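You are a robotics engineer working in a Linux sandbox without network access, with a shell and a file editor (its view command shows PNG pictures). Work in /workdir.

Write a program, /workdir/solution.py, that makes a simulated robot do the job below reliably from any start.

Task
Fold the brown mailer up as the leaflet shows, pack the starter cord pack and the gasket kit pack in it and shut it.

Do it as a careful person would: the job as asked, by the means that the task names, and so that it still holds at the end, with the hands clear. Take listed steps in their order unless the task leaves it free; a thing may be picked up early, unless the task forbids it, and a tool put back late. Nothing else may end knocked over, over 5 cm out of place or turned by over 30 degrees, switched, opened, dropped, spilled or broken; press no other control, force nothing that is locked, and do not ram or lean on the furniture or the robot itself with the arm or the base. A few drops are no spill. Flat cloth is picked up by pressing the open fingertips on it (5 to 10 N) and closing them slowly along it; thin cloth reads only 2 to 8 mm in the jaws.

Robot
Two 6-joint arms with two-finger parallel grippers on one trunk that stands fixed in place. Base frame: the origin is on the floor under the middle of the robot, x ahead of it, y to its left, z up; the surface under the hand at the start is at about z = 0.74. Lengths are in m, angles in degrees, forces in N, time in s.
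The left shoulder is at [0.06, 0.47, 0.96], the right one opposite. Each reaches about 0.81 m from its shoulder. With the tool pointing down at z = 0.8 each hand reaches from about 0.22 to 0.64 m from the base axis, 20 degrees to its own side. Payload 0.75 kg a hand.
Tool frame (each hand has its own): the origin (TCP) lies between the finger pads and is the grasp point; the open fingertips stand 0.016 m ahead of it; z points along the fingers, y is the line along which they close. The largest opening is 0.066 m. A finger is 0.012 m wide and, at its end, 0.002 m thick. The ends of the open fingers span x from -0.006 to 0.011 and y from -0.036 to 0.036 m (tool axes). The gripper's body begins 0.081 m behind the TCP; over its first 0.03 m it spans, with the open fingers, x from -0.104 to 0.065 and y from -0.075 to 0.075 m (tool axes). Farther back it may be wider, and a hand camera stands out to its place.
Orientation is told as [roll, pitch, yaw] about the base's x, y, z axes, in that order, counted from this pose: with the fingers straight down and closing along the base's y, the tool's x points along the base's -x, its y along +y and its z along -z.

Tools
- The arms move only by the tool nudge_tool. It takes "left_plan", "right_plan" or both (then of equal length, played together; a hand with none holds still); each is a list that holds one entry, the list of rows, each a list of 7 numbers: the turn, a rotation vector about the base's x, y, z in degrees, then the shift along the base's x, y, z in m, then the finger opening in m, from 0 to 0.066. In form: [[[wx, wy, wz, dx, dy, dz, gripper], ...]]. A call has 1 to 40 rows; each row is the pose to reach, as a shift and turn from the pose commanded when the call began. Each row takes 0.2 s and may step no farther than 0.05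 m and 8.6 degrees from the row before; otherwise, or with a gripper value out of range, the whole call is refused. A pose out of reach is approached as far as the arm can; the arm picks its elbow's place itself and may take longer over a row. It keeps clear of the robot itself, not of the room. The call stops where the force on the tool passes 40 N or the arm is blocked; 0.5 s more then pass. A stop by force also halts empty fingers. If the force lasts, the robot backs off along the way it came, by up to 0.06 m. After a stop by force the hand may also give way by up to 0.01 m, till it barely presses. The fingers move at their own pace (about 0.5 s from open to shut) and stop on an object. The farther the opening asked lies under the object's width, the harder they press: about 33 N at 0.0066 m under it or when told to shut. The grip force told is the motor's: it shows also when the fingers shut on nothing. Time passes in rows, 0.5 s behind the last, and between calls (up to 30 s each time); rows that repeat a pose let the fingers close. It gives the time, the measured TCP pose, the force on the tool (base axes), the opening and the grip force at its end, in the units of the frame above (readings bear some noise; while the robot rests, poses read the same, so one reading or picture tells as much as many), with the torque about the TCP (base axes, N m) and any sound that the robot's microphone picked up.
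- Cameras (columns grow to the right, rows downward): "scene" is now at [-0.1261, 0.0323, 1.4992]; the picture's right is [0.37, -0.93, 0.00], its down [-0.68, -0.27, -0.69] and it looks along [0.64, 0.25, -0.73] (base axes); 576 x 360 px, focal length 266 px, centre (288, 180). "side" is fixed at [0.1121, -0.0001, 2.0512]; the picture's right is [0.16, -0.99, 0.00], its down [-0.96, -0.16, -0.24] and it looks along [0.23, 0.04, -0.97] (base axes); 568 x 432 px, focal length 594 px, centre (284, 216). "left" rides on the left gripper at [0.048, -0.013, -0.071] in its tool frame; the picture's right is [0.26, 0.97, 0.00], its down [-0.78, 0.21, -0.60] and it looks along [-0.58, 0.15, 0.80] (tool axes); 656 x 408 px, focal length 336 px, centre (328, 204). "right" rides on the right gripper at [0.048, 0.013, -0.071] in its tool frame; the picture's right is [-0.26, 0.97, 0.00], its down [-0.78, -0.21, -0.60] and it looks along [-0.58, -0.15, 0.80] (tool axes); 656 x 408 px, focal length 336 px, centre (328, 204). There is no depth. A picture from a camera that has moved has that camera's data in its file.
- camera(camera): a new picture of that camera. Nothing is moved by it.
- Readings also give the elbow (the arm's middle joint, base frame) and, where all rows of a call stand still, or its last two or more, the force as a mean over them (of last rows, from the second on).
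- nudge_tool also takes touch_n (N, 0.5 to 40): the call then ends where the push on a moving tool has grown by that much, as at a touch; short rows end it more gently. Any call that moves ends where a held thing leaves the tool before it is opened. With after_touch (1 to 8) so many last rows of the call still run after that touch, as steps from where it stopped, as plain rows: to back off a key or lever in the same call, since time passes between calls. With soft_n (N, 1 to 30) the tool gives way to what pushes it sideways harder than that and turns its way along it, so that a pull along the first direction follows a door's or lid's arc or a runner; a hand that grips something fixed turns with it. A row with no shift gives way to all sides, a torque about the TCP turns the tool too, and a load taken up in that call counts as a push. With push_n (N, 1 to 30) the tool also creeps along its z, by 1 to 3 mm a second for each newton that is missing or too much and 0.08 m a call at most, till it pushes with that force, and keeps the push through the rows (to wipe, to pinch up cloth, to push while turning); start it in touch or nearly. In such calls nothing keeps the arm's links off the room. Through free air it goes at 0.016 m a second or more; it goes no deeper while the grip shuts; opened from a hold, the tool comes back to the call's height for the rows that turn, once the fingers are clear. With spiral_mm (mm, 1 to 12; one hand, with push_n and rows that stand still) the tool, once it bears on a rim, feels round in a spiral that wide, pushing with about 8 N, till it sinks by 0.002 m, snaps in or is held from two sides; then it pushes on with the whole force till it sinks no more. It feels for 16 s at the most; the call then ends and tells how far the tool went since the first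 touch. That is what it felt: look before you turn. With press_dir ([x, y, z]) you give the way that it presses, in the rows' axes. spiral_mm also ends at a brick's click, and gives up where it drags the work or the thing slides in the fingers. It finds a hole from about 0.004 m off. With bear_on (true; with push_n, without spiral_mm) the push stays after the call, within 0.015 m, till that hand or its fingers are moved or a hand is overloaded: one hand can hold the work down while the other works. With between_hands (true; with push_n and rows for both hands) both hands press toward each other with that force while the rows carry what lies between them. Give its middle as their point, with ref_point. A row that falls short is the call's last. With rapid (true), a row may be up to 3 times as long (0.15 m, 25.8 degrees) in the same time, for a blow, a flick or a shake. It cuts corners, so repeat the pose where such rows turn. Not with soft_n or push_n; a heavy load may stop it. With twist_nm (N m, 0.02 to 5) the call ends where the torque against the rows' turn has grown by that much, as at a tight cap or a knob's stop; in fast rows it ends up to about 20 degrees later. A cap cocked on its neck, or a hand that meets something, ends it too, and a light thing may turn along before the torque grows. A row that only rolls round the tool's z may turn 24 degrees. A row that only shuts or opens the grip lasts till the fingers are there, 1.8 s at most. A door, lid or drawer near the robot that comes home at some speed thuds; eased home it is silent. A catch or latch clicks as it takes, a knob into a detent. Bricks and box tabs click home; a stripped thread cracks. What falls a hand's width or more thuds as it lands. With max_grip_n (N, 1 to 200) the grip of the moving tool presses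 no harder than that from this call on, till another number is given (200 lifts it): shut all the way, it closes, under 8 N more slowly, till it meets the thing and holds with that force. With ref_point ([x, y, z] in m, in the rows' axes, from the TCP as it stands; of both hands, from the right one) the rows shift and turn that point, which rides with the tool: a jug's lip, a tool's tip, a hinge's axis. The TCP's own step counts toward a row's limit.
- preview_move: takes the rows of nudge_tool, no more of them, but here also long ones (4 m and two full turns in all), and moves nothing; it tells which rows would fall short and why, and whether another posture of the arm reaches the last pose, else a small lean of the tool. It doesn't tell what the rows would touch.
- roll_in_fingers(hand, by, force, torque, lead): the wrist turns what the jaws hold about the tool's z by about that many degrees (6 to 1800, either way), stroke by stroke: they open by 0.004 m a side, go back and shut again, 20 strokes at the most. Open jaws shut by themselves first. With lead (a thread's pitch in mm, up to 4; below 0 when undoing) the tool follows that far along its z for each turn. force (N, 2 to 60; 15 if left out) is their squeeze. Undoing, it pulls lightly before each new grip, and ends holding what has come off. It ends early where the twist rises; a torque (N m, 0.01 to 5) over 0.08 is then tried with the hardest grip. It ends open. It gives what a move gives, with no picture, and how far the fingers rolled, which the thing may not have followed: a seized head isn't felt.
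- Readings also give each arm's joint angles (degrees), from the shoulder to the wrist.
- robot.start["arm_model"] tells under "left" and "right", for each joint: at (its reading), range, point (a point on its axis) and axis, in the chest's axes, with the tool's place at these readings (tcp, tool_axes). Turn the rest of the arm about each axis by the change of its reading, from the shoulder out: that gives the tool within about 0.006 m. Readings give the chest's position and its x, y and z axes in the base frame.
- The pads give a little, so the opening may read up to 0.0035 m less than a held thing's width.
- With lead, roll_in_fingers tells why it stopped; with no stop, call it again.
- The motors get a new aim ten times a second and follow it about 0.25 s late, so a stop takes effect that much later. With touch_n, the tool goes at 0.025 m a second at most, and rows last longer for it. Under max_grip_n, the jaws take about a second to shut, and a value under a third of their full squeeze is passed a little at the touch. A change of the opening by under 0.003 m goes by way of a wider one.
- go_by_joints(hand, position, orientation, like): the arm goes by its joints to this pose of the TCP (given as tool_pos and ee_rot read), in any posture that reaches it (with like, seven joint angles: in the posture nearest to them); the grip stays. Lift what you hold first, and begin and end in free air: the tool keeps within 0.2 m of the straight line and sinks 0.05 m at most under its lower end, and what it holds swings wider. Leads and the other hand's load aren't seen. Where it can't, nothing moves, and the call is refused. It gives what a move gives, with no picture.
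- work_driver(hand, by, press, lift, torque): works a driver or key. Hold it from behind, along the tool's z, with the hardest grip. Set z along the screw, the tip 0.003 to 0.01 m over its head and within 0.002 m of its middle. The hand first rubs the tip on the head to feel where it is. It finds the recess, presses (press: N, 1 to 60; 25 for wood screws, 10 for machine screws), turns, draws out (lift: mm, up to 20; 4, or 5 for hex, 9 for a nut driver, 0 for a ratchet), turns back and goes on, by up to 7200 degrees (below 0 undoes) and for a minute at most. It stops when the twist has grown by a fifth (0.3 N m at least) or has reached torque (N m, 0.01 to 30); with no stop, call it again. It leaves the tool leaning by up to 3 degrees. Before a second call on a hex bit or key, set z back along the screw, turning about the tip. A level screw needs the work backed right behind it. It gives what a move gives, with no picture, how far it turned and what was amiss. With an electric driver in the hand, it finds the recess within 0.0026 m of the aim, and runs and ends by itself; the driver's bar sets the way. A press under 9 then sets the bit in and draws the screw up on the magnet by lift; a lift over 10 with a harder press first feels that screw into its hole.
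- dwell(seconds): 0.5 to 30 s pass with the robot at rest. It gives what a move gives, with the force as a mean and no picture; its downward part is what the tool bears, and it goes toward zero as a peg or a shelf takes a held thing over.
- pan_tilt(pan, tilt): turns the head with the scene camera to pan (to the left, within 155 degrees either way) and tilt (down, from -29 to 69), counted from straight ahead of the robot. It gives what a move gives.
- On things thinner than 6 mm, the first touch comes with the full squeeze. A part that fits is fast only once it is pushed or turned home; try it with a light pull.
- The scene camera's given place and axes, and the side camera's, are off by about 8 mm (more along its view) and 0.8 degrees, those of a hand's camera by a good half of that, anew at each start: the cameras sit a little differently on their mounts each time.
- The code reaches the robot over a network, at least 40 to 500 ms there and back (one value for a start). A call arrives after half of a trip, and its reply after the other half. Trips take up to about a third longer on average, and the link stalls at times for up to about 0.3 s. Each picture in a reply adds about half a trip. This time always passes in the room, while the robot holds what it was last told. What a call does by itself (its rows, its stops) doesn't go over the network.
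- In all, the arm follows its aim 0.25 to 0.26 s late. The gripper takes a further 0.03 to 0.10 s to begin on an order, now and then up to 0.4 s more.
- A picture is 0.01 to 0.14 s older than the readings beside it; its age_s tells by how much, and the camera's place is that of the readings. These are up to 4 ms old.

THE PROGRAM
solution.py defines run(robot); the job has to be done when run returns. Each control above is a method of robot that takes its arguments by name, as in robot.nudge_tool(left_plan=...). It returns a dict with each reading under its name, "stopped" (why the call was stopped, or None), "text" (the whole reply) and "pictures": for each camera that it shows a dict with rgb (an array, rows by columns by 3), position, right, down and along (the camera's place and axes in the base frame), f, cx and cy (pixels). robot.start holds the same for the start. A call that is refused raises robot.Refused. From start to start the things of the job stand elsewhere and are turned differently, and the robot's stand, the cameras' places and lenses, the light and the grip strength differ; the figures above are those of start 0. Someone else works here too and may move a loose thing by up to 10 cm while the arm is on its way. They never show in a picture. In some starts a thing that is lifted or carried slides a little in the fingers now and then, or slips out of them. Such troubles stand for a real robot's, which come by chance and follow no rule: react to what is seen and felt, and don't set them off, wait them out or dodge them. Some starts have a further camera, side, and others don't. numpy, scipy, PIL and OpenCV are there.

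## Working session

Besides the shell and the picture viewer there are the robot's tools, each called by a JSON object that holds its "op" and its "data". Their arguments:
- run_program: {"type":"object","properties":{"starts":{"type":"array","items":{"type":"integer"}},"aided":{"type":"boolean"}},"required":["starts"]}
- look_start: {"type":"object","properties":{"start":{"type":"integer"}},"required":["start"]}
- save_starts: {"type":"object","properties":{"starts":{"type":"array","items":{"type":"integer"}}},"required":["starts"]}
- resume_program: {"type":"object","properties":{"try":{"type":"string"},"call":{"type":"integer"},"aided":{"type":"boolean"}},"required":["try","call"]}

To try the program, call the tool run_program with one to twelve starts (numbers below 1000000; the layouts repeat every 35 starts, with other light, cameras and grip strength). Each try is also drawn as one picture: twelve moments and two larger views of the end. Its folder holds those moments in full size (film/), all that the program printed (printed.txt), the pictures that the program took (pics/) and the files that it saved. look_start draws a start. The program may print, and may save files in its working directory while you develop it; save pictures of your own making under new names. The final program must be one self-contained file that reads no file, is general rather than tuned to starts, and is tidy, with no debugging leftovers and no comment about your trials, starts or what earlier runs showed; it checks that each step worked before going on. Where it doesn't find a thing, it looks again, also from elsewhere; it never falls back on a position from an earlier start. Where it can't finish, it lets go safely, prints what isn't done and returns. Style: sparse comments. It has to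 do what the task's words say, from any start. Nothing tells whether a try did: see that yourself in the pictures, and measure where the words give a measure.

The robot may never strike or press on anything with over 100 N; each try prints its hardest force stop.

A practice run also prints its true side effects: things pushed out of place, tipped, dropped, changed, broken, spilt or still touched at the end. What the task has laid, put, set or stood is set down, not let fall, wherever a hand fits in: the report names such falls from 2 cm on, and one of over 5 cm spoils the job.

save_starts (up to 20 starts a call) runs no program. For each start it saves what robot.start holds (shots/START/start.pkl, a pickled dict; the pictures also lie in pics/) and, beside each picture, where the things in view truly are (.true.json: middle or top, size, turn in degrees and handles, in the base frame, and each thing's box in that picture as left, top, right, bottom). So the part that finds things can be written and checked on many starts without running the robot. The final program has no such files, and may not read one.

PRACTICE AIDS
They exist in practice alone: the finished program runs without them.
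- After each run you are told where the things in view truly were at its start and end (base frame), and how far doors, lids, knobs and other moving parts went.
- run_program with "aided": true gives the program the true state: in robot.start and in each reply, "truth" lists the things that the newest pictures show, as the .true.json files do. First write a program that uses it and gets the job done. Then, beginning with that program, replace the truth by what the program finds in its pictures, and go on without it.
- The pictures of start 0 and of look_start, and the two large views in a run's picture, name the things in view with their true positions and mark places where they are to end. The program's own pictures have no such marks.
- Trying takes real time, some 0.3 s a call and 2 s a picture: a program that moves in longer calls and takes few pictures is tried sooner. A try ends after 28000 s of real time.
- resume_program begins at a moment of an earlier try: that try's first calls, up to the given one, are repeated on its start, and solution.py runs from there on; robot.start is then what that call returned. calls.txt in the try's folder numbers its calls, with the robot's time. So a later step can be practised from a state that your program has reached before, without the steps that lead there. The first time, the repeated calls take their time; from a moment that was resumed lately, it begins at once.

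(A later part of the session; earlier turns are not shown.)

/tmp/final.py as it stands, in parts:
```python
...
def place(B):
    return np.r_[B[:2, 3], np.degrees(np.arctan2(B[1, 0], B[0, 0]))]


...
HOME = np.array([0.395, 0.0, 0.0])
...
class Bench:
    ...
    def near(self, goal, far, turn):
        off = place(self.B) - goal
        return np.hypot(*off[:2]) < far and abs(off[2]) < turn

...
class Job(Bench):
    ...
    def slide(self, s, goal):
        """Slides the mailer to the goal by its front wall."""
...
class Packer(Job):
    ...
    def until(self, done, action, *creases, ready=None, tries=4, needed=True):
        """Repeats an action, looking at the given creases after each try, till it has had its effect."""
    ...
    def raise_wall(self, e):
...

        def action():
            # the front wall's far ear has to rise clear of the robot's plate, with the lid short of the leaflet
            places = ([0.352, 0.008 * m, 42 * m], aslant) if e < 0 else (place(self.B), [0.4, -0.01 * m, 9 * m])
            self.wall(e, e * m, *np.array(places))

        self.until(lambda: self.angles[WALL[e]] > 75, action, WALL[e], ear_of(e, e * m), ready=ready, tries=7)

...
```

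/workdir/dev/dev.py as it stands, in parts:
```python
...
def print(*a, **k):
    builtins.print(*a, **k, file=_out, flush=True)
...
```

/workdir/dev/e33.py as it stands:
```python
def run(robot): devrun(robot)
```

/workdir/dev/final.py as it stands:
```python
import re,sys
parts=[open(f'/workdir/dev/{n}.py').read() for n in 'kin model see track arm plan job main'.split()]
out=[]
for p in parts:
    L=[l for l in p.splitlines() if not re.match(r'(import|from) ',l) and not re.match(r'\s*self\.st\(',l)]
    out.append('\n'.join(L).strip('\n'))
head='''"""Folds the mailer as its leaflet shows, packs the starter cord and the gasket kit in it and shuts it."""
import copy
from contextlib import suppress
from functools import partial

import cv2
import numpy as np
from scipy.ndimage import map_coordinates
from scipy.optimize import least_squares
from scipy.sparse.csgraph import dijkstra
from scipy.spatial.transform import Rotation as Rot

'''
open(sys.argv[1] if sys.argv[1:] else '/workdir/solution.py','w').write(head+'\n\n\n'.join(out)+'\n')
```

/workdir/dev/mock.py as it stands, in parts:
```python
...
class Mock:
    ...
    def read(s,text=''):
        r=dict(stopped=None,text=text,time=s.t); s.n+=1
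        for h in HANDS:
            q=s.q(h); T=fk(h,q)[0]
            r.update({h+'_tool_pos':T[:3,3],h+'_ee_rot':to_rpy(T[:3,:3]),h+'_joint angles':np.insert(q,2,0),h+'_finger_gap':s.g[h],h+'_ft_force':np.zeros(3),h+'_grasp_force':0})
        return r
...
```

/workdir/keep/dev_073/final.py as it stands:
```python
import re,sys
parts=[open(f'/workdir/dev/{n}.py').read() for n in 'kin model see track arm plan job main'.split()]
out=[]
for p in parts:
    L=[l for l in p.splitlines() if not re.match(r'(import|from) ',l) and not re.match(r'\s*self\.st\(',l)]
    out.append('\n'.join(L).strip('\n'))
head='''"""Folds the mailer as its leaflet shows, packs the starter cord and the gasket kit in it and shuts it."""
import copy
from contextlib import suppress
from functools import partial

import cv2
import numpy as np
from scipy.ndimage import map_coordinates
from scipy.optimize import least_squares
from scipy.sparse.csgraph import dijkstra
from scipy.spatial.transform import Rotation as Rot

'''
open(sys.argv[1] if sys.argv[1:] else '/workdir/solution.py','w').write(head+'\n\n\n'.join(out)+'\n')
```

```bash
cd /workdir/dev; cat > unused.py <<'E'
import ast,sys,re,collections
src=open(sys.argv[1]).read(); t=ast.parse(src)
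for f in ast.walk(t):
    if isinstance(f,ast.FunctionDef):
        st={n.id for n in ast.walk(f) if isinstance(n,ast.Name) and isinstance(n.ctx,ast.Store)}|{a.arg for a in f.args.args}
        ld={n.id for n in ast.walk(f) if isinstance(n,ast.Name) and isinstance(n.ctx,ast.Load)}
        u=st-ld-{'_','self'}
        if u: print(f.name,u)
c=collections.Counter(re.findall(r'[A-Za-z_]\w*',src))
print([k for k in {n.name for n in ast.walk(t) if isinstance(n,(ast.FunctionDef,ast.ClassDef))}|{n.id for s in t.body if isinstance(s,ast.Assign) for n in ast.walk(s) if isinstance(n,ast.Name)} if c[k]<2])
print([k for k in {n.attr for n in ast.walk(t) if isinstance(n,ast.Attribute) and isinstance(n.ctx,ast.Store)} if not any(isinstance(n,ast.Attribute) and n.attr==k and isinstance(n.ctx,ast.Load) for n in ast.walk(t))])
print(max(map(len,src.splitlines())), sum(len(l)>140 for l in src.splitlines()))
E
python3 unused.py /tmp/final.py; grep -n "self\.m\b\|^    m = 1\| m = self" main.py dev.py e33.py; cat b.sh; cat dev.py | head -120
```

```text
['run']
[]
164 14
main.py:6:    m = 1
main.py:53:            self.m = 1 if place(self.B)[2] > 0 else -1
main.py:54:        m = self.m
main.py:72:        self.until(lambda: self.near(HOME, 0.018, 5), lambda: self.slide(-1 if self.B[1, 3] < -0.03 or self.B[1, 3] < 0.03 and self.m > 0 else 1, HOME))
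#!/bin/bash
cd /workdir/dev; ./build.sh kin.py model.py see.py track.py arm.py plan.py job.py main.py dev.py "$@"

import sys, builtins, pickle, glob, traceback
_out = open('out.txt', 'w')
def print(*a, **k):
    builtins.print(*a, **k, file=_out, flush=True)
np.set_printoptions(suppress=True,linewidth=200)
SHORT = {'front wall':'front','back wall':'back','lid':'lid','tuck flap':'tuck'}
for _s,_S in (('left','L'),('right','R')):
    SHORT.update({_s+' front ear':'fear'+_S,_s+' back ear':'bear'+_S,_s+' outer wall':'outer'+_S,_s+' wall top':'top'+_S,_s+' inner wall':'inner'+_S,_s+' lid wing':'wing'+_S})
class Proxy:
    def __init__(p,robot):
        p.robot,p.start,p.Refused,p.log,p.job=robot,robot.start,robot.Refused,[],None
        p.T=dict(A={},B=None,packs={},C=np.eye(4),step=0,tilt=0,fresh={}); p.tag=None; p.take(robot.start)
    def take(p,r):
        for t in r.get('truth') or []:
            n=t['name']
            if 'now' in t: k=SHORT.get(n[13:],n); p.T['A'][k]=t['now']; p.T['fresh'][k]=len(p.log)
            if n=='brown mailer': p.T['B']=flat(*t['centre'][:2],t['yaw']+90); p.T['tilt']=t['tilt']
            for s,m in ((1,'starter cord pack'),(-1,'gasket kit pack')):
                if n==m: p.T['packs'][s]=flat(*t['centre'][:2],t['yaw'],t['centre'][2]); p.T['fresh'][s]=t['tilt']
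    def snap(p):
        j=p.job
        if j and p.log: p.log[-1]['state']=pickle.dumps(({k:v for k,v in j.__dict__.items() if k not in('rig','arms','views')},{h:a.__dict__ for h,a in j.rig.arms.items()},{k:v for k,v in j.rig.__dict__.items() if k not in('robot','arms','r','look')},p.T))
    def __getattr__(p,name):
        def call(**kw):
            p.snap()
            try: r=getattr(p.robot,name)(**kw)
            except p.Refused as e: print(f'#{len(p.log)} REFUSED',name,str(e)[:100]); raise
            p.log.append(dict({**(p.job.rig.r if name=='camera' else {}),**r},cam=kw.get('camera'),tag=p.tag)); p.take(r)
            if name!='camera': p.log[-1].pop('pictures',0)
            else: c=kw['camera']; p.log[-1]['pictures']={c:{**r['pictures'][c],'rgb':cv2.imencode('.png',np.asarray(r['pictures'][c]['rgb'],np.uint8))[1]}}
            if r.get('stopped') or 'out of reach' in r['text']: print(f'#{len(p.log)} STOP',(r['stopped'] or 'out of reach')[:110])
            if 'click' in r['text'].partition('heard:')[2] and name!='nudge_tool': print(f'#{len(p.log)} click',name)
            if 'thud' in r['text'].partition('heard:')[2]: print(f'#{len(p.log)} THUD')
            return r
        return call
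    def save(p):
        p.snap(); P=[(i,e['pictures'][e['cam']]) for i,e in enumerate(p.log) if e.get('cam') and 'pictures' in e]
        for k in range(0,len(P),60): pickle.dump(dict(P[k:k+60]),open(f'pics{k//60}.pkl','wb'))
        pickle.dump([{k:v for k,v in e.items() if k!='pictures'} for e in p.log],open('lite.pkl','wb'))
def fest(a):
    J=jacobian(a.name,a.q)[:3]; return np.linalg.solve(J@np.diag(1/SPRING)@J.T,a.aim[:3,3]-a.at[:3,3])
_f=lambda v,n=0:'('+','.join(f'%.{n}f'%x for x in v)+')'
def _st(j,s,tag='',f=0):
    p=j.rig.robot; T=p.T; a=j.arms[s]; r=j.rig.r
    tip=apply(inv(j.B),j.tip(s,f))*1000+[0,0,1.5]; last=p.__dict__.setdefault('last',{})
    ch=' '.join(f'{k}={v:.0f}' for k,v in sorted(T['A'].items()) if abs(v-last.get(k,0))>1.5); last.update({k:v for k,v in T['A'].items() if abs(v-last.get(k,0))>1.5})
    box='' if T['B'] is None else 'box'+_f(place(inv(j.B)@T['C']@T['B'])*[1e3,1e3,1])+(f" t{T['tilt']}" if T['tilt'] else '')
    print(f'#{len(p.log)}',tag,a.name[0],'tip',_f(tip),'push',_f(j.B[:3,:3].T@fest(a)),'F%.0f'%np.linalg.norm(r[a.name+'_ft_force']),'g%.0f'%(a.gap*1000),box,ch,'click'*r['text'].partition('heard:')[2].count('click'))
Bench.st=_st
_follow,_observe,_spot=follow,Bench.observe,Bench.spot
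def follow(*a,**k):
    globals()['_fit']=f=_follow(*a,**k); return f
def _obs(j,*doubt,**k):
    p=j.rig.robot; T=p.T; fr=sys._getframe(1); tag=p.tag=fr.f_code.co_name+':'+fr.f_back.f_code.co_name; T['doubt']=doubt; T['thorough']=k.get('thorough'); old=dict(j.angles); look=j.rig.look; n0=len(p.log)
    def looked(*c):
        V=look(*c); del j.rig.look; p.snap(); p.log[-1]['before']=p.log[-1]['state']; p.log[-1]['ncam']=len(c); p.tag=None; return V
    j.rig.look=looked; globals()['_fit']=None
    try: _observe(j,*doubt,**k)
    finally:
        f=_fit or Fit([],j.B,j.angles).rated(); err=''; j.rig.__dict__.pop('look',0)
        if T['B'] is not None:
            e=place(inv(T['C']@T['B'])@f.B)*[1e3,1e3,1]
            if np.hypot(*e[:2])>2.5 or abs(e[2])>1.3: err=' ERR'+_f(e,1)
            err+=''.join(f' ERR:{h}={v:.0f}' for h,v in T['A'].items() if h in f.angles and T['fresh'][h]>n0 and abs(v-f.angles[h])>(8 if h[:3] in('top','inn','fea','bea') else 4))
        print(f'#{len(p.log)} OBS',tag,_f(place(f.B)*[1e3,1e3,1]),f'{f.share:.2f}',' '.join(f'{h}={v:.0f}' for h,v in f.angles.items() if abs(v-old[h])>2.5 or h in doubt or h[:3] in('top','inn') and 'outer'+h[-1] in doubt),*f.suspects,err)
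def _sp(j,s,**k):
    old=j.packs.get(s); ok=_spot(j,s,**k); T=j.rig.robot.T; P=j.packs.get(s)
    err=ok and s in T['packs'] and np.linalg.norm((T['C']@T['packs'][s]-P)[:2,3])>.009
    if err or not ok and sys._getframe(1).f_code.co_name!='until' or ok and(old is None or apart(old,P)[0]>.01): print('   pack',s,ok and _f(place(P)*[1e3,1e3,1]),'ERR'+_f(place(T['C']@T['packs'][s])*[1e3,1e3,1]) if err else '')
    return ok
Bench.observe,Bench.spot=_obs,_sp
def devrun(robot,first=None,last=99,extra=None):
    p=Proxy(robot); j=p.job=Packer(Rig(p))
    if robot.start['time']>0:
        n,k=open('/workdir/dev/resume.txt').read().split()[:2]
        p.log=pickle.load(open(f'/workdir/runs/{n}/lite.pkl','rb'))[:int(k)]
        J,A,R,p.T=pickle.loads(p.log[-1]['state']); j.__dict__.update(J); j.rig.__dict__.update(R); p.take(robot.start)
        for h in HANDS: j.rig.arms[h].__dict__.update(A[h],q=j.rig.arms[h].q)
        print('resumed',n,k,robot.start['time'],p.log[-1]['time'])
        for h,a in j.rig.arms.items(): j.rig.command(h,a.cmd)
    try:
        if extra: extra(j)
        for i,(name,step) in enumerate(j.steps()):
            if (p.T['step'] if first is None else first)<=i<=last:
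                p.T['step']=i; print(f'== #{len(p.log)} {i} {name} t={j.rig.r["time"]:.0f}'); step()
                if i==0 and p.T['B'] is not None: p.T['C']=j.B@inv(p.T['B'])
        else: print('DONE',j.rig.r['time'])
    except Exception:
        print('FAILED',' < '.join(f'{f.name}:{f.lineno}' for f in traceback.extract_tb(sys.exc_info()[2])[::-1][:6]),repr(sys.exc_info()[1]))
    finally: p.save()
```

```bash
cd /workdir/dev; python3 - <<'E'
s=open('main.py').read()
s=s.replace("    m = 1\n","    slant = 1\n")
s=s.replace("            self.m = 1 if place(self.B)[2] > 0 else -1\n        m = self.m\n","            self.slant = 1 if place(self.B)[2] > 0 else -1\n        m = self.slant\n")
s=s.replace("""        self.until(lambda: self.near(HOME, 0.018, 5), lambda: self.slide(-1 if self.B[1, 3] < -0.03 or self.B[1, 3] < 0.03 and self.m > 0 else 1, HOME))
""","""        def action():
            y = self.B[1, 3]
            self.slide(-self.slant if abs(y) < 0.03 else int(np.sign(y)), HOME)

        self.until(lambda: self.near(HOME, 0.018, 5), action)
""")
open('main.py','w').write(s)
E
python3 final.py; OMP_NUM_THREADS=1 timeout 500 python3 mock.py; python3 unused.py ../solution.py; cp ../solution.py ../keep/final_074.py; md5sum ../solution.py
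```

```text
The mailer is folded, packed and shut.
mock 672 calls 1035 s sim, 159 s real
['run']
[]
164 13
c8900c92084736c8da72c64dedb7ea02  ../solution.py
```

{"op": "run_program", "data": {"starts": [10500,10501,10503,10505,10506,10508,10510,10512,10513,10514,10516,10518]}}

```text
start 10500: the program ran to its end; ended at 1236 s after 564 calls; force stops 0; side effects: none; picture: runs/074_start10500/film.png
truly, at the start (base frame, m): brown mailer middle [0.335, -0.009, 0.741], turned -92.0 degrees; starter cord pack middle [0.386, 0.281, 0.749], turned 69.0 degrees; brown mailer inside top [0.339, -0.009, 0.743], turned -92.0 degrees; gasket kit pack middle [0.473, -0.213, 0.749], turned 4.0 degrees; brown mailer right outer wall middle [0.331, -0.134, 0.741], turned to -0.0 degrees (shut 90.0, open 0.0); brown mailer right wall top middle [0.33, -0.169, 0.741], turned to 0.0 degrees (shut 90.0, open 0.0); brown mailer right back ear middle [0.418, -0.127, 0.741], turned to 0.0 degrees (shut 90.0, open 0.0); brown mailer right front ear middle [0.245, -0.121, 0.741], turned to -0.0 degrees (shut 90.0, open 0.0); brown mailer right inner wall middle [0.329, -0.203, 0.741], turned to 0.0 degrees (shut 90.0, open 0.0); brown mailer left wall top middle [0.34, 0.151, 0.741], turned to 0.0 degrees (shut 90.0, open 0.0); brown mailer left outer wall middle [0.339, 0.116, 0.741], turned to -0.0 degrees (shut 90.0, open 0.0); brown mailer left inner wall middle [0.341, 0.185, 0.741], turned to 0.0 degrees (shut 90.0, open 0.0); brown mailer left front ear middle [0.252, 0.109, 0.741], turned to -0.0 degrees (shut 90.0, open 0.0); brown mailer back wall middle [0.423, -0.012, 0.741], turned to -0.0 degrees (shut 90.0, open 0.0); brown mailer front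 wall middle [0.247, -0.006, 0.741], turned to 0.0 degrees (shut 90.0, open 0.0); brown mailer left back ear middle [0.425, 0.103, 0.741], turned to 0.0 degrees (shut 90.0, open 0.0)
truly, at the end (base frame, m): brown mailer middle [0.395, -0.006, 0.741], turned -92.0 degrees; starter cord pack middle [0.397, 0.027, 0.752], turned -2.0 degrees; brown mailer inside top [0.399, -0.006, 0.743], turned -92.0 degrees; gasket kit pack middle [0.396, -0.037, 0.752], turned -2.0 degrees; brown mailer right wall top middle [0.392, -0.096, 0.805], turned to 79.1 degrees (shut 90.0, open 0.0); brown mailer left wall top middle [0.398, 0.084, 0.805], turned to 80.4 degrees (shut 90.0, open 0.0); brown mailer right front ear middle [0.358, -0.095, 0.774], turned to 89.5 degrees (shut 90.0, open 0.0); brown mailer right outer wall middle [0.392, -0.1, 0.773], turned to 89.6 degrees (shut 90.0, open 0.0); brown mailer right lid wing middle [0.397, -0.089, 0.779], turned to 89.0 degrees (shut 90.0, open 0.0); brown mailer right inner wall middle [0.393, -0.092, 0.775], turned to 100.1 degrees (shut 90.0, open 0.0); brown mailer left front ear middle [0.364, 0.085, 0.774], turned to 89.5 degrees (shut 90.0, open 0.0); brown mailer left outer wall middle [0.398, 0.087, 0.773], turned to 89.6 degrees (shut 90.0, open 0.0); brown mailer left inner wall middle [0.398, 0.08, 0.775], turned to 98.9 degrees (shut 90.0, open 0.0); brown mailer left lid wing middle [0.402, 0.076, 0.779], turned to 89.0 degrees (shut 90.0, open 0.0); brown mailer left back ear middle [0.43, 0.083, 0.772], turned to 89.5 degrees (shut 90.0, open 0.0); brown mailer lid middle [0.399, -0.006, 0.802], turned to 94.3 degrees (shut 90.0, open 0.0)
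truly, parts that move: brown mailer right outer wall turns from 90 (shut) to 0 (open) degrees: -0 at the start, -0 to 90.4 on the way, 89.6 at the end; brown mailer right wall top turns from 90 (shut) to 0 (open) degrees: 0 at the start, -0.1 to 89.3 on the way, 79.1 at the end; brown mailer right back ear turns from 90 (shut) to 0 (open) degrees: 0 at the start, -20.7 to 155 on the way, 89.5 at the end; brown mailer right front ear turns from 90 (shut) to 0 (open) degrees: -0 at the start, -17.2 to 150.6 on the way, 89.5 at the end; brown mailer right inner wall turns from 90 (shut) to 0 (open) degrees: 0 at the start, -0.1 to 110.4 on the way, 100.1 at the end; brown mailer left wall top turns from 90 (shut) to 0 (open) degrees: 0 at the start, -1.6 to 91.8 on the way, 80.4 at the end; brown mailer left outer wall turns from 90 (shut) to 0 (open) degrees: -0 at the start, -0 to 90.4 on the way, 89.6 at the end; brown mailer left inner wall turns from 90 (shut) to 0 (open) degrees: 0 at the start, 0 to 103.8 on the way, 98.9 at the end
The mailer is folded, packed and shut.

start 10501: the program ran to its end; ended at 1161 s after 538 calls; force stops 0; side effects: none; picture: runs/074_start10501/film.png
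truly, at the start (base frame, m): brown mailer middle [0.288, -0.07, 0.741], turned -105.0 degrees; starter cord pack middle [0.418, 0.347, 0.749], turned -73.0 degrees; brown mailer inside top [0.292, -0.071, 0.743], turned -105.0 degrees; gasket kit pack middle [0.406, -0.336, 0.749], turned -106.0 degrees; brown mailer right back ear middle [0.342, -0.204, 0.741], turned to 0.0 degrees (shut 90.0, open 0.0); brown mailer right lid wing middle [0.43, -0.217, 0.741], turned to 0.0 degrees (shut 90.0, open 0.0); brown mailer right outer wall middle [0.256, -0.191, 0.741], turned to -0.0 degrees (shut 90.0, open 0.0); brown mailer back wall middle [0.373, -0.093, 0.741], turned to -0.0 degrees (shut 90.0, open 0.0); brown mailer right wall top middle [0.247, -0.225, 0.741], turned to 0.0 degrees (shut 90.0, open 0.0); brown mailer lid middle [0.457, -0.115, 0.741], turned to -0.0 degrees (shut 90.0, open 0.0); brown mailer right inner wall middle [0.238, -0.258, 0.741], turned to 0.0 degrees (shut 90.0, open 0.0); brown mailer left outer wall middle [0.32, 0.051, 0.741], turned to -0.0 degrees (shut 90.0, open 0.0); brown mailer left front ear middle [0.234, 0.063, 0.741], turned to -0.0 degrees (shut 90.0, open 0.0); brown mailer left wall top middle [0.329, 0.084, 0.741], turned to 0.0 degrees (shut 90.0, open 0.0); brown mailer tuck flap middle [0.537, -0.136, 0.741], turned to -0.0 degrees (shut 90.0, open 0.0); brown mailer left inner wall middle [0.338, 0.117, 0.741], turned to 0.0 degrees (shut 90.0, open 0.0)
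truly, at the end (base frame, m): brown mailer middle [0.393, -0.004, 0.741], turned -91.0 degrees; starter cord pack middle [0.395, 0.03, 0.752], turned 180.0 degrees; brown mailer inside top [0.397, -0.004, 0.743], turned -91.0 degrees; gasket kit pack middle [0.397, -0.035, 0.752], turned -1.0 degrees; brown mailer right wall top middle [0.392, -0.094, 0.805], turned to 79.1 degrees (shut 90.0, open 0.0); brown mailer left wall top middle [0.395, 0.087, 0.805], turned to 80.4 degrees (shut 90.0, open 0.0); brown mailer right front ear middle [0.358, -0.093, 0.773], turned to 89.5 degrees (shut 90.0, open 0.0); brown mailer right outer wall middle [0.392, -0.097, 0.773], turned to 89.6 degrees (shut 90.0, open 0.0); brown mailer left front ear middle [0.361, 0.087, 0.773], turned to 89.5 degrees (shut 90.0, open 0.0); brown mailer left outer wall middle [0.395, 0.09, 0.773], turned to 89.6 degrees (shut 90.0, open 0.0); brown mailer right lid wing middle [0.395, -0.086, 0.779], turned to 89.0 degrees (shut 90.0, open 0.0); brown mailer right inner wall middle [0.392, -0.09, 0.775], turned to 100.1 degrees (shut 90.0, open 0.0); brown mailer left lid wing middle [0.398, 0.079, 0.779], turned to 89.0 degrees (shut 90.0, open 0.0); brown mailer left inner wall middle [0.395, 0.083, 0.775], turned to 98.8 degrees (shut 90.0, open 0.0); brown mailer right back ear middle [0.424, -0.094, 0.772], turned to 89.5 degrees (shut 90.0, open 0.0); brown mailer left back ear middle [0.427, 0.086, 0.772], turned to 89.5 degrees (shut 90.0, open 0.0)
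truly, parts that move: brown mailer right back ear turns from 90 (shut) to 0 (open) degrees: 0 at the start, -24.6 to 152.7 on the way, 89.5 at the end; brown mailer right lid wing turns from 90 (shut) to 0 (open) degrees: 0 at the start, -0.3 to 99.3 on the way, 89 at the end; brown mailer right outer wall turns from 90 (shut) to 0 (open) degrees: -0 at the start, -0 to 90.4 on the way, 89.6 at the end; brown mailer back wall turns from 90 (shut) to 0 (open) degrees: -0 at the start, -0 to 145.5 on the way, 88.9 at the end; brown mailer right wall top turns from 90 (shut) to 0 (open) degrees: 0 at the start, 0 to 94.5 on the way, 79.1 at the end; brown mailer lid turns from 90 (shut) to 0 (open) degrees: -0 at the start, -0.9 to 93.5 on the way, 93.5 at the end; brown mailer right inner wall turns from 90 (shut) to 0 (open) degrees: 0 at the start, 0 to 111.7 on the way, 100.1 at the end; brown mailer left outer wall turns from 90 (shut) to 0 (open) degrees: -0 at the start, -0 to 90 on the way, 89.6 at the end
The mailer is folded, packed and shut.

start 10503: the program ran to its end; ended at 1148 s after 517 calls; force stops 0; side effects: none; picture: runs/074_start10503/film.png
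truly, at the start (base frame, m): brown mailer middle [0.321, 0.088, 0.741], turned -70.0 degrees; starter cord pack middle [0.416, 0.424, 0.749], turned 105.0 degrees; brown mailer inside top [0.325, 0.089, 0.743], turned -70.0 degrees; gasket kit pack middle [0.343, -0.353, 0.749], turned -139.0 degrees; brown mailer left back ear middle [0.362, 0.226, 0.741], turned to 0.0 degrees (shut 90.0, open 0.0); brown mailer left lid wing middle [0.448, 0.247, 0.741], turned to 0.0 degrees (shut 90.0, open 0.0); brown mailer left inner wall middle [0.254, 0.27, 0.741], turned to 0.0 degrees (shut 90.0, open 0.0); brown mailer left wall top middle [0.265, 0.238, 0.741], turned to 0.0 degrees (shut 90.0, open 0.0); brown mailer right front ear middle [0.28, -0.05, 0.741], turned to -0.0 degrees (shut 90.0, open 0.0); brown mailer left outer wall middle [0.278, 0.205, 0.741], turned to -0.0 degrees (shut 90.0, open 0.0); brown mailer right outer wall middle [0.364, -0.029, 0.741], turned to -0.0 degrees (shut 90.0, open 0.0); brown mailer right wall top middle [0.376, -0.062, 0.741], turned to 0.0 degrees (shut 90.0, open 0.0); brown mailer front wall middle [0.239, 0.057, 0.741], turned to 0.0 degrees (shut 90.0, open 0.0); brown mailer right inner wall middle [0.388, -0.094, 0.741], turned to 0.0 degrees (shut 90.0, open 0.0); brown mailer lid middle [0.485, 0.148, 0.741], turned to -0.0 degrees (shut 90.0, open 0.0); brown mailer back wall middle [0.404, 0.118, 0.741], turned to -0.0 degrees (shut 90.0, open 0.0)
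truly, at the end (base frame, m): brown mailer middle [0.39, 0.003, 0.741], turned -89.0 degrees; starter cord pack middle [0.391, 0.036, 0.752], turned 2.0 degrees; brown mailer inside top [0.394, 0.003, 0.743], turned -89.0 degrees; gasket kit pack middle [0.395, -0.029, 0.752], turned 0.0 degrees; brown mailer left wall top middle [0.388, 0.093, 0.805], turned to 80.4 degrees (shut 90.0, open 0.0); brown mailer right wall top middle [0.391, -0.088, 0.805], turned to 80.7 degrees (shut 90.0, open 0.0); brown mailer left outer wall middle [0.388, 0.096, 0.773], turned to 89.6 degrees (shut 90.0, open 0.0); brown mailer left front ear middle [0.354, 0.092, 0.773], turned to 89.5 degrees (shut 90.0, open 0.0); brown mailer right front ear middle [0.357, -0.088, 0.773], turned to 89.5 degrees (shut 90.0, open 0.0); brown mailer left lid wing middle [0.391, 0.085, 0.779], turned to 89.0 degrees (shut 90.0, open 0.0); brown mailer right outer wall middle [0.391, -0.091, 0.773], turned to 89.6 degrees (shut 90.0, open 0.0); brown mailer left inner wall middle [0.388, 0.089, 0.775], turned to 98.9 degrees (shut 90.0, open 0.0); brown mailer right lid wing middle [0.393, -0.08, 0.779], turned to 89.0 degrees (shut 90.0, open 0.0); brown mailer right inner wall middle [0.391, -0.084, 0.775], turned to 98.5 degrees (shut 90.0, open 0.0); brown mailer left back ear middle [0.42, 0.093, 0.772], turned to 89.5 degrees (shut 90.0, open 0.0); brown mailer right back ear middle [0.422, -0.087, 0.772], turned to 89.5 degrees (shut 90.0, open 0.0)
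truly, parts that move: brown mailer left back ear turns from 90 (shut) to 0 (open) degrees: 0 at the start, -24.2 to 155.9 on the way, 89.5 at the end; brown mailer left lid wing turns from 90 (shut) to 0 (open) degrees: 0 at the start, -1.1 to 95.6 on the way, 89 at the end; brown mailer left inner wall turns from 90 (shut) to 0 (open) degrees: 0 at the start, 0 to 109 on the way, 98.9 at the end; brown mailer left wall top turns from 90 (shut) to 0 (open) degrees: 0 at the start, 0 to 97.1 on the way, 80.4 at the end; brown mailer right front ear turns from 90 (shut) to 0 (open) degrees: -0 at the start, -24.7 to 150.8 on the way, 89.5 at the end; brown mailer left outer wall turns from 90 (shut) to 0 (open) degrees: -0 at the start, -0 to 90.3 on the way, 89.6 at the end; brown mailer right outer wall turns from 90 (shut) to 0 (open) degrees: -0 at the start, -0 to 90.4 on the way, 89.6 at the end; brown mailer right wall top turns from 90 (shut) to 0 (open) degrees: 0 at the start, -0.1 to 96.8 on the way, 80.7 at the end
The mailer is folded, packed and shut.

start 10505: the program ran to its end; ended at 1079 s after 537 calls; force stops 1, the hardest at 40 N; side effects: none; picture: runs/074_start10505/film.png
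truly, at the start (base frame, m): brown mailer middle [0.342, 0.07, 0.741], turned -118.0 degrees; starter cord pack middle [0.516, 0.374, 0.749], turned -113.0 degrees; brown mailer inside top [0.346, 0.068, 0.743], turned -118.0 degrees; gasket kit pack middle [0.533, -0.25, 0.749], turned 72.0 degrees; brown mailer left inner wall middle [0.433, 0.242, 0.741], turned to 0.0 degrees (shut 90.0, open 0.0); brown mailer left wall top middle [0.417, 0.211, 0.741], turned to 0.0 degrees (shut 90.0, open 0.0); brown mailer right outer wall middle [0.284, -0.041, 0.741], turned to -0.0 degrees (shut 90.0, open 0.0); brown mailer right wall top middle [0.268, -0.071, 0.741], turned to 0.0 degrees (shut 90.0, open 0.0); brown mailer right inner wall middle [0.252, -0.102, 0.741], turned to 0.0 degrees (shut 90.0, open 0.0); brown mailer left outer wall middle [0.401, 0.181, 0.741], turned to -0.0 degrees (shut 90.0, open 0.0); brown mailer left front ear middle [0.319, 0.212, 0.741], turned to -0.0 degrees (shut 90.0, open 0.0); brown mailer right back ear middle [0.365, -0.072, 0.741], turned to 0.0 degrees (shut 90.0, open 0.0); brown mailer right front ear middle [0.212, 0.009, 0.741], turned to -0.0 degrees (shut 90.0, open 0.0); brown mailer left back ear middle [0.473, 0.131, 0.741], turned to 0.0 degrees (shut 90.0, open 0.0); brown mailer back wall middle [0.42, 0.029, 0.741], turned to -0.0 degrees (shut 90.0, open 0.0); brown mailer right lid wing middle [0.448, -0.105, 0.741], turned to 0.0 degrees (shut 90.0, open 0.0)
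truly, at the end (base frame, m): brown mailer middle [0.39, 0.01, 0.741], turned -89.0 degrees; starter cord pack middle [0.393, 0.045, 0.752], turned -179.0 degrees; brown mailer inside top [0.394, 0.01, 0.743], turned -89.0 degrees; gasket kit pack middle [0.396, -0.02, 0.752], turned -180.0 degrees; brown mailer left wall top middle [0.389, 0.101, 0.805], turned to 80.7 degrees (shut 90.0, open 0.0); brown mailer right wall top middle [0.391, -0.08, 0.805], turned to 80.2 degrees (shut 90.0, open 0.0); brown mailer left front ear middle [0.355, 0.1, 0.773], turned to 89.5 degrees (shut 90.0, open 0.0); brown mailer left outer wall middle [0.388, 0.104, 0.773], turned to 89.6 degrees (shut 90.0, open 0.0); brown mailer left lid wing middle [0.392, 0.093, 0.779], turned to 89.0 degrees (shut 90.0, open 0.0); brown mailer left inner wall middle [0.389, 0.097, 0.775], turned to 98.6 degrees (shut 90.0, open 0.0); brown mailer left back ear middle [0.42, 0.101, 0.772], turned to 89.5 degrees (shut 90.0, open 0.0); brown mailer right front ear middle [0.358, -0.08, 0.773], turned to 89.5 degrees (shut 90.0, open 0.0); brown mailer right outer wall middle [0.391, -0.083, 0.773], turned to 89.6 degrees (shut 90.0, open 0.0); brown mailer right lid wing middle [0.394, -0.072, 0.779], turned to 89.0 degrees (shut 90.0, open 0.0); brown mailer right inner wall middle [0.391, -0.076, 0.775], turned to 99.1 degrees (shut 90.0, open 0.0); brown mailer right back ear middle [0.423, -0.079, 0.772], turned to 89.5 degrees (shut 90.0, open 0.0)
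truly, parts that move: brown mailer left inner wall turns from 90 (shut) to 0 (open) degrees: 0 at the start, 0 to 110.7 on the way, 98.6 at the end; brown mailer left wall top turns from 90 (shut) to 0 (open) degrees: 0 at the start, 0 to 97.4 on the way, 80.7 at the end; brown mailer right outer wall turns from 90 (shut) to 0 (open) degrees: -0 at the start, -0 to 90.4 on the way, 89.6 at the end; brown mailer right wall top turns from 90 (shut) to 0 (open) degrees: 0 at the start, -0.1 to 97.5 on the way, 80.2 at the end; brown mailer right inner wall turns from 90 (shut) to 0 (open) degrees: 0 at the start, -0.2 to 112.5 on the way, 99.1 at the end; brown mailer left outer wall turns from 90 (shut) to 0 (open) degrees: -0 at the start, -0 to 90.4 on the way, 89.6 at the end; brown mailer left front ear turns from 90 (shut) to 0 (open) degrees: -0 at the start, -25.8 to 153.1 on the way, 89.5 at the end; brown mailer right back ear turns from 90 (shut) to 0 (open) degrees: 0 at the start, -26.1 to 152.6 on the way, 89.5 at the end
The mailer is folded, packed and shut.

start 10506: the program ran to its end; ended at 1163 s after 533 calls; force stops 1, the hardest at 40 N; side effects: none; picture: runs/074_start10506/film.png
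truly, at the start (base frame, m): brown mailer middle [0.307, -0.008, 0.741], turned -72.0 degrees; starter cord pack middle [0.44, 0.312, 0.749], turned 151.0 degrees; brown mailer inside top [0.311, -0.007, 0.743], turned -72.0 degrees; gasket kit pack middle [0.507, -0.186, 0.749], turned -82.0 degrees; brown mailer left back ear middle [0.354, 0.128, 0.741], turned to 0.0 degrees (shut 90.0, open 0.0); brown mailer left outer wall middle [0.269, 0.111, 0.741], turned to -0.0 degrees (shut 90.0, open 0.0); brown mailer left wall top middle [0.258, 0.144, 0.741], turned to 0.0 degrees (shut 90.0, open 0.0); brown mailer left inner wall middle [0.247, 0.176, 0.741], turned to 0.0 degrees (shut 90.0, open 0.0); brown mailer left lid wing middle [0.441, 0.146, 0.741], turned to 0.0 degrees (shut 90.0, open 0.0); brown mailer back wall middle [0.391, 0.019, 0.741], turned to -0.0 degrees (shut 90.0, open 0.0); brown mailer left front ear middle [0.189, 0.074, 0.741], turned to -0.0 degrees (shut 90.0, open 0.0); brown mailer lid middle [0.473, 0.046, 0.741], turned to -0.0 degrees (shut 90.0, open 0.0); brown mailer front wall middle [0.224, -0.035, 0.741], turned to 0.0 degrees (shut 90.0, open 0.0); brown mailer tuck flap middle [0.552, 0.071, 0.741], turned to -0.0 degrees (shut 90.0, open 0.0); brown mailer right back ear middle [0.425, -0.091, 0.741], turned to 0.0 degrees (shut 90.0, open 0.0); brown mailer right outer wall middle [0.346, -0.127, 0.741], turned to -0.0 degrees (shut 90.0, open 0.0)
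truly, at the end (base frame, m): brown mailer middle [0.383, 0.004, 0.741], turned -91.0 degrees; starter cord pack middle [0.385, 0.035, 0.752], turned 0.0 degrees; brown mailer inside top [0.387, 0.003, 0.743], turned -91.0 degrees; gasket kit pack middle [0.387, -0.028, 0.752], turned -1.0 degrees; brown mailer right wall top middle [0.382, -0.087, 0.805], turned to 80.0 degrees (shut 90.0, open 0.0); brown mailer left wall top middle [0.384, 0.094, 0.805], turned to 79.5 degrees (shut 90.0, open 0.0); brown mailer right outer wall middle [0.382, -0.09, 0.773], turned to 89.6 degrees (shut 90.0, open 0.0); brown mailer right front ear middle [0.348, -0.086, 0.773], turned to 89.5 degrees (shut 90.0, open 0.0); brown mailer left front ear middle [0.351, 0.094, 0.773], turned to 89.5 degrees (shut 90.0, open 0.0); brown mailer left outer wall middle [0.384, 0.097, 0.773], turned to 89.6 degrees (shut 90.0, open 0.0); brown mailer right lid wing middle [0.385, -0.079, 0.779], turned to 89.0 degrees (shut 90.0, open 0.0); brown mailer right inner wall middle [0.382, -0.083, 0.775], turned to 99.3 degrees (shut 90.0, open 0.0); brown mailer left lid wing middle [0.387, 0.086, 0.779], turned to 89.0 degrees (shut 90.0, open 0.0); brown mailer left inner wall middle [0.384, 0.09, 0.775], turned to 99.7 degrees (shut 90.0, open 0.0); brown mailer right back ear middle [0.414, -0.087, 0.772], turned to 89.5 degrees (shut 90.0, open 0.0); brown mailer left back ear middle [0.416, 0.093, 0.772], turned to 89.5 degrees (shut 90.0, open 0.0)
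truly, parts that move: brown mailer left back ear turns from 90 (shut) to 0 (open) degrees: 0 at the start, -25.4 to 154.1 on the way, 89.5 at the end; brown mailer left outer wall turns from 90 (shut) to 0 (open) degrees: -0 at the start, -0 to 90.4 on the way, 89.6 at the end; brown mailer left wall top turns from 90 (shut) to 0 (open) degrees: 0 at the start, 0 to 97.5 on the way, 79.5 at the end; brown mailer left inner wall turns from 90 (shut) to 0 (open) degrees: 0 at the start, 0 to 112.1 on the way, 99.7 at the end; brown mailer left lid wing turns from 90 (shut) to 0 (open) degrees: 0 at the start, -0.2 to 97.3 on the way, 89 at the end; brown mailer back wall turns from 90 (shut) to 0 (open) degrees: -0 at the start, -0 to 145.8 on the way, 89.2 at the end; brown mailer left front ear turns from 90 (shut) to 0 (open) degrees: -0 at the start, -20.1 to 153.8 on the way, 89.5 at the end; brown mailer lid turns from 90 (shut) to 0 (open) degrees: -0 at the start, -1 to 93.2 on the way, 93.2 at the end
The mailer is folded, packed and shut.

start 10508: the program ran to its end; ended at 1131 s after 544 calls; force stops 0; side effects: none; picture: runs/074_start10508/film.png
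truly, at the start (base frame, m): brown mailer middle [0.357, 0.003, 0.741], turned -51.0 degrees; starter cord pack middle [0.529, 0.333, 0.749], turned -154.0 degrees; brown mailer inside top [0.36, 0.006, 0.743], turned -51.0 degrees; gasket kit pack middle [0.384, -0.287, 0.749], turned -1.0 degrees; brown mailer right front ear middle [0.361, -0.14, 0.741], turned to -0.0 degrees (shut 90.0, open 0.0); brown mailer right wall top middle [0.457, -0.121, 0.741], turned to 0.0 degrees (shut 90.0, open 0.0); brown mailer right outer wall middle [0.435, -0.094, 0.741], turned to -0.0 degrees (shut 90.0, open 0.0); brown mailer right inner wall middle [0.478, -0.148, 0.741], turned to 0.0 degrees (shut 90.0, open 0.0); brown mailer front wall middle [0.288, -0.051, 0.741], turned to 0.0 degrees (shut 90.0, open 0.0); brown mailer right back ear middle [0.496, -0.032, 0.741], turned to 0.0 degrees (shut 90.0, open 0.0); brown mailer left outer wall middle [0.279, 0.101, 0.741], turned to -0.0 degrees (shut 90.0, open 0.0); brown mailer left wall top middle [0.257, 0.128, 0.741], turned to 0.0 degrees (shut 90.0, open 0.0); brown mailer left inner wall middle [0.235, 0.155, 0.741], turned to 0.0 degrees (shut 90.0, open 0.0); brown mailer left back ear middle [0.353, 0.147, 0.741], turned to 0.0 degrees (shut 90.0, open 0.0); brown mailer left front ear middle [0.217, 0.039, 0.741], turned to -0.0 degrees (shut 90.0, open 0.0); brown mailer back wall middle [0.426, 0.059, 0.741], turned to -0.0 degrees (shut 90.0, open 0.0)
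truly, at the end (base frame, m): brown mailer middle [0.397, 0.001, 0.741], turned -91.0 degrees; starter cord pack middle [0.399, 0.034, 0.752], turned 179.0 degrees; brown mailer inside top [0.401, 0.001, 0.743], turned -91.0 degrees; brown mailer left wall top middle [0.398, 0.091, 0.805], turned to 78.9 degrees (shut 90.0, open 0.0); brown mailer right wall top middle [0.396, -0.089, 0.805], turned to 78.8 degrees (shut 90.0, open 0.0); brown mailer left front ear middle [0.364, 0.092, 0.773], turned to 89.5 degrees (shut 90.0, open 0.0); brown mailer left outer wall middle [0.398, 0.095, 0.773], turned to 89.6 degrees (shut 90.0, open 0.0); brown mailer right front ear middle [0.363, -0.089, 0.773], turned to 89.5 degrees (shut 90.0, open 0.0); brown mailer left lid wing middle [0.402, 0.084, 0.779], turned to 89.0 degrees (shut 90.0, open 0.0); brown mailer left inner wall middle [0.398, 0.088, 0.775], turned to 100.3 degrees (shut 90.0, open 0.0); brown mailer right outer wall middle [0.396, -0.092, 0.773], turned to 89.6 degrees (shut 90.0, open 0.0); brown mailer right lid wing middle [0.4, -0.081, 0.779], turned to 89.0 degrees (shut 90.0, open 0.0); brown mailer right inner wall middle [0.396, -0.085, 0.775], turned to 100.4 degrees (shut 90.0, open 0.0); brown mailer left back ear middle [0.43, 0.091, 0.772], turned to 89.5 degrees (shut 90.0, open 0.0); brown mailer right back ear middle [0.429, -0.089, 0.772], turned to 89.5 degrees (shut 90.0, open 0.0); brown mailer lid middle [0.4, 0.001, 0.802], turned to 93.7 degrees (shut 90.0, open 0.0)
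truly, parts that move: brown mailer right front ear turns from 90 (shut) to 0 (open) degrees: -0 at the start, -24.8 to 151.2 on the way, 89.5 at the end; brown mailer right wall top turns from 90 (shut) to 0 (open) degrees: 0 at the start, -1.2 to 90.6 on the way, 78.8 at the end; brown mailer right outer wall turns from 90 (shut) to 0 (open) degrees: -0 at the start, -0 to 90.4 on the way, 89.6 at the end; brown mailer right inner wall turns from 90 (shut) to 0 (open) degrees: 0 at the start, 0 to 111.5 on the way, 100.4 at the end; brown mailer front wall turns from 90 (shut) to 0 (open) degrees: 0 at the start, 0 to 144.6 on the way, 85.8 at the end; brown mailer right back ear turns from 90 (shut) to 0 (open) degrees: 0 at the start, -17.8 to 154.6 on the way, 89.5 at the end; brown mailer left outer wall turns from 90 (shut) to 0 (open) degrees: -0 at the start, -0 to 90.3 on the way, 89.6 at the end; brown mailer left wall top turns from 90 (shut) to 0 (open) degrees: 0 at the start, -0.1 to 88.5 on the way, 78.9 at the end
The mailer is folded, packed and shut.

start 10510: the program ran to its end; ended at 1273 s after 553 calls; force stops 2, the hardest at 40 N; side effects: none; picture: runs/074_start10510/film.png
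truly, at the start (base frame, m): brown mailer middle [0.358, 0.099, 0.741], turned -89.0 degrees; starter cord pack middle [0.381, 0.411, 0.749], turned 150.0 degrees; brown mailer inside top [0.362, 0.099, 0.743], turned -89.0 degrees; gasket kit pack middle [0.405, -0.231, 0.749], turned -14.0 degrees; brown mailer left wall top middle [0.354, 0.258, 0.741], turned to 0.0 degrees (shut 90.0, open 0.0); brown mailer left outer wall middle [0.355, 0.224, 0.741], turned to -0.0 degrees (shut 90.0, open 0.0); brown mailer right front ear middle [0.274, -0.018, 0.741], turned to -0.0 degrees (shut 90.0, open 0.0); brown mailer left inner wall middle [0.353, 0.293, 0.741], turned to 0.0 degrees (shut 90.0, open 0.0); brown mailer left back ear middle [0.442, 0.216, 0.741], turned to 0.0 degrees (shut 90.0, open 0.0); brown mailer right wall top middle [0.362, -0.061, 0.741], turned to 0.0 degrees (shut 90.0, open 0.0); brown mailer right inner wall middle [0.363, -0.096, 0.741], turned to 0.0 degrees (shut 90.0, open 0.0); brown mailer right outer wall middle [0.361, -0.026, 0.741], turned to -0.0 degrees (shut 90.0, open 0.0); brown mailer left front ear middle [0.269, 0.211, 0.741], turned to -0.0 degrees (shut 90.0, open 0.0); brown mailer left lid wing middle [0.53, 0.208, 0.741], turned to 0.0 degrees (shut 90.0, open 0.0); brown mailer front wall middle [0.27, 0.096, 0.741], turned to 0.0 degrees (shut 90.0, open 0.0); brown mailer back wall middle [0.446, 0.101, 0.741], turned to -0.0 degrees (shut 90.0, open 0.0)
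truly, at the end (base frame, m): brown mailer middle [0.393, 0.003, 0.741], turned -90.0 degrees; starter cord pack middle [0.397, 0.037, 0.752], turned -1.0 degrees; gasket kit pack middle [0.4, -0.028, 0.752], turned -1.0 degrees; brown mailer left wall top middle [0.393, 0.093, 0.805], turned to 79.6 degrees (shut 90.0, open 0.0); brown mailer right wall top middle [0.392, -0.087, 0.805], turned to 79.4 degrees (shut 90.0, open 0.0); brown mailer left front ear middle [0.36, 0.093, 0.773], turned to 89.5 degrees (shut 90.0, open 0.0); brown mailer left outer wall middle [0.393, 0.096, 0.773], turned to 89.6 degrees (shut 90.0, open 0.0); brown mailer left lid wing middle [0.397, 0.085, 0.779], turned to 89.0 degrees (shut 90.0, open 0.0); brown mailer left inner wall middle [0.393, 0.089, 0.775], turned to 99.7 degrees (shut 90.0, open 0.0); brown mailer right front ear middle [0.359, -0.087, 0.773], turned to 89.5 degrees (shut 90.0, open 0.0); brown mailer right outer wall middle [0.392, -0.091, 0.773], turned to 89.6 degrees (shut 90.0, open 0.0); brown mailer right lid wing middle [0.396, -0.08, 0.779], turned to 89.0 degrees (shut 90.0, open 0.0); brown mailer left back ear middle [0.425, 0.093, 0.772], turned to 89.5 degrees (shut 90.0, open 0.0); brown mailer right inner wall middle [0.392, -0.084, 0.775], turned to 99.8 degrees (shut 90.0, open 0.0); brown mailer right back ear middle [0.425, -0.087, 0.772], turned to 89.5 degrees (shut 90.0, open 0.0); brown mailer lid middle [0.396, 0.003, 0.802], turned to 93.7 degrees (shut 90.0, open 0.0)
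truly, parts that move: brown mailer left wall top turns from 90 (shut) to 0 (open) degrees: 0 at the start, -0.3 to 96.7 on the way, 79.6 at the end; brown mailer left outer wall turns from 90 (shut) to 0 (open) degrees: -0 at the start, -0 to 90.4 on the way, 89.6 at the end; brown mailer right front ear turns from 90 (shut) to 0 (open) degrees: -0 at the start, -25.6 to 152.2 on the way, 89.5 at the end; brown mailer left inner wall turns from 90 (shut) to 0 (open) degrees: 0 at the start, 0 to 111.3 on the way, 99.7 at the end; brown mailer left back ear turns from 90 (shut) to 0 (open) degrees: 0 at the start, -24.8 to 155.1 on the way, 89.5 at the end; brown mailer right wall top turns from 90 (shut) to 0 (open) degrees: 0 at the start, -1.3 to 91.7 on the way, 79.4 at the end; brown mailer right inner wall turns from 90 (shut) to 0 (open) degrees: 0 at the start, -0.2 to 111.9 on the way, 99.8 at the end; brown mailer right outer wall turns from 90 (shut) to 0 (open) degrees: -0 at the start, -0 to 90.4 on the way, 89.6 at the end
Trying again: the right hand was stopped
The mailer is folded, packed and shut.

start 10512: the program ran to its end; ended at 1032 s after 513 calls; force stops 0; side effects: none; picture: runs/074_start10512/film.png
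truly, at the start (base frame, m): brown mailer middle [0.305, 0.128, 0.741], turned -60.0 degrees; starter cord pack middle [0.411, 0.549, 0.749], turned 107.0 degrees; brown mailer inside top [0.308, 0.13, 0.743], turned -60.0 degrees; gasket kit pack middle [0.516, -0.208, 0.749], turned 25.0 degrees; brown mailer left lid wing middle [0.403, 0.307, 0.741], turned to 0.0 degrees (shut 90.0, open 0.0); brown mailer left back ear middle [0.322, 0.271, 0.741], turned to 0.0 degrees (shut 90.0, open 0.0); brown mailer lid middle [0.455, 0.216, 0.741], turned to -0.0 degrees (shut 90.0, open 0.0); brown mailer tuck flap middle [0.527, 0.257, 0.741], turned to -0.0 degrees (shut 90.0, open 0.0); brown mailer left wall top middle [0.224, 0.266, 0.741], turned to 0.0 degrees (shut 90.0, open 0.0); brown mailer left inner wall middle [0.207, 0.296, 0.741], turned to 0.0 degrees (shut 90.0, open 0.0); brown mailer back wall middle [0.381, 0.172, 0.741], turned to -0.0 degrees (shut 90.0, open 0.0); brown mailer left outer wall middle [0.242, 0.236, 0.741], turned to -0.0 degrees (shut 90.0, open 0.0); brown mailer right lid wing middle [0.509, 0.125, 0.741], turned to 0.0 degrees (shut 90.0, open 0.0); brown mailer left front ear middle [0.172, 0.184, 0.741], turned to -0.0 degrees (shut 90.0, open 0.0); brown mailer right back ear middle [0.437, 0.072, 0.741], turned to 0.0 degrees (shut 90.0, open 0.0); brown mailer front wall middle [0.229, 0.084, 0.741], turned to 0.0 degrees (shut 90.0, open 0.0)
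truly, at the end (base frame, m): brown mailer middle [0.394, 0.004, 0.741], turned -89.0 degrees; starter cord pack middle [0.395, 0.039, 0.752], turned 0.0 degrees; brown mailer inside top [0.398, 0.004, 0.743], turned -89.0 degrees; gasket kit pack middle [0.4, -0.028, 0.752], turned -179.0 degrees; brown mailer left wall top middle [0.393, 0.094, 0.805], turned to 80.0 degrees (shut 90.0, open 0.0); brown mailer right wall top middle [0.396, -0.086, 0.805], turned to 80.6 degrees (shut 90.0, open 0.0); brown mailer right front ear middle [0.362, -0.087, 0.773], turned to 89.5 degrees (shut 90.0, open 0.0); brown mailer left front ear middle [0.359, 0.094, 0.773], turned to 89.5 degrees (shut 90.0, open 0.0); brown mailer right outer wall middle [0.396, -0.09, 0.773], turned to 89.6 degrees (shut 90.0, open 0.0); brown mailer left outer wall middle [0.393, 0.097, 0.773], turned to 89.6 degrees (shut 90.0, open 0.0); brown mailer left lid wing middle [0.396, 0.086, 0.779], turned to 89.0 degrees (shut 90.0, open 0.0); brown mailer left inner wall middle [0.393, 0.09, 0.775], turned to 99.2 degrees (shut 90.0, open 0.0); brown mailer right lid wing middle [0.399, -0.078, 0.779], turned to 89.0 degrees (shut 90.0, open 0.0); brown mailer right inner wall middle [0.396, -0.082, 0.775], turned to 98.7 degrees (shut 90.0, open 0.0); brown mailer left back ear middle [0.425, 0.095, 0.772], turned to 89.5 degrees (shut 90.0, open 0.0); brown mailer right back ear middle [0.428, -0.086, 0.772], turned to 89.5 degrees (shut 90.0, open 0.0)
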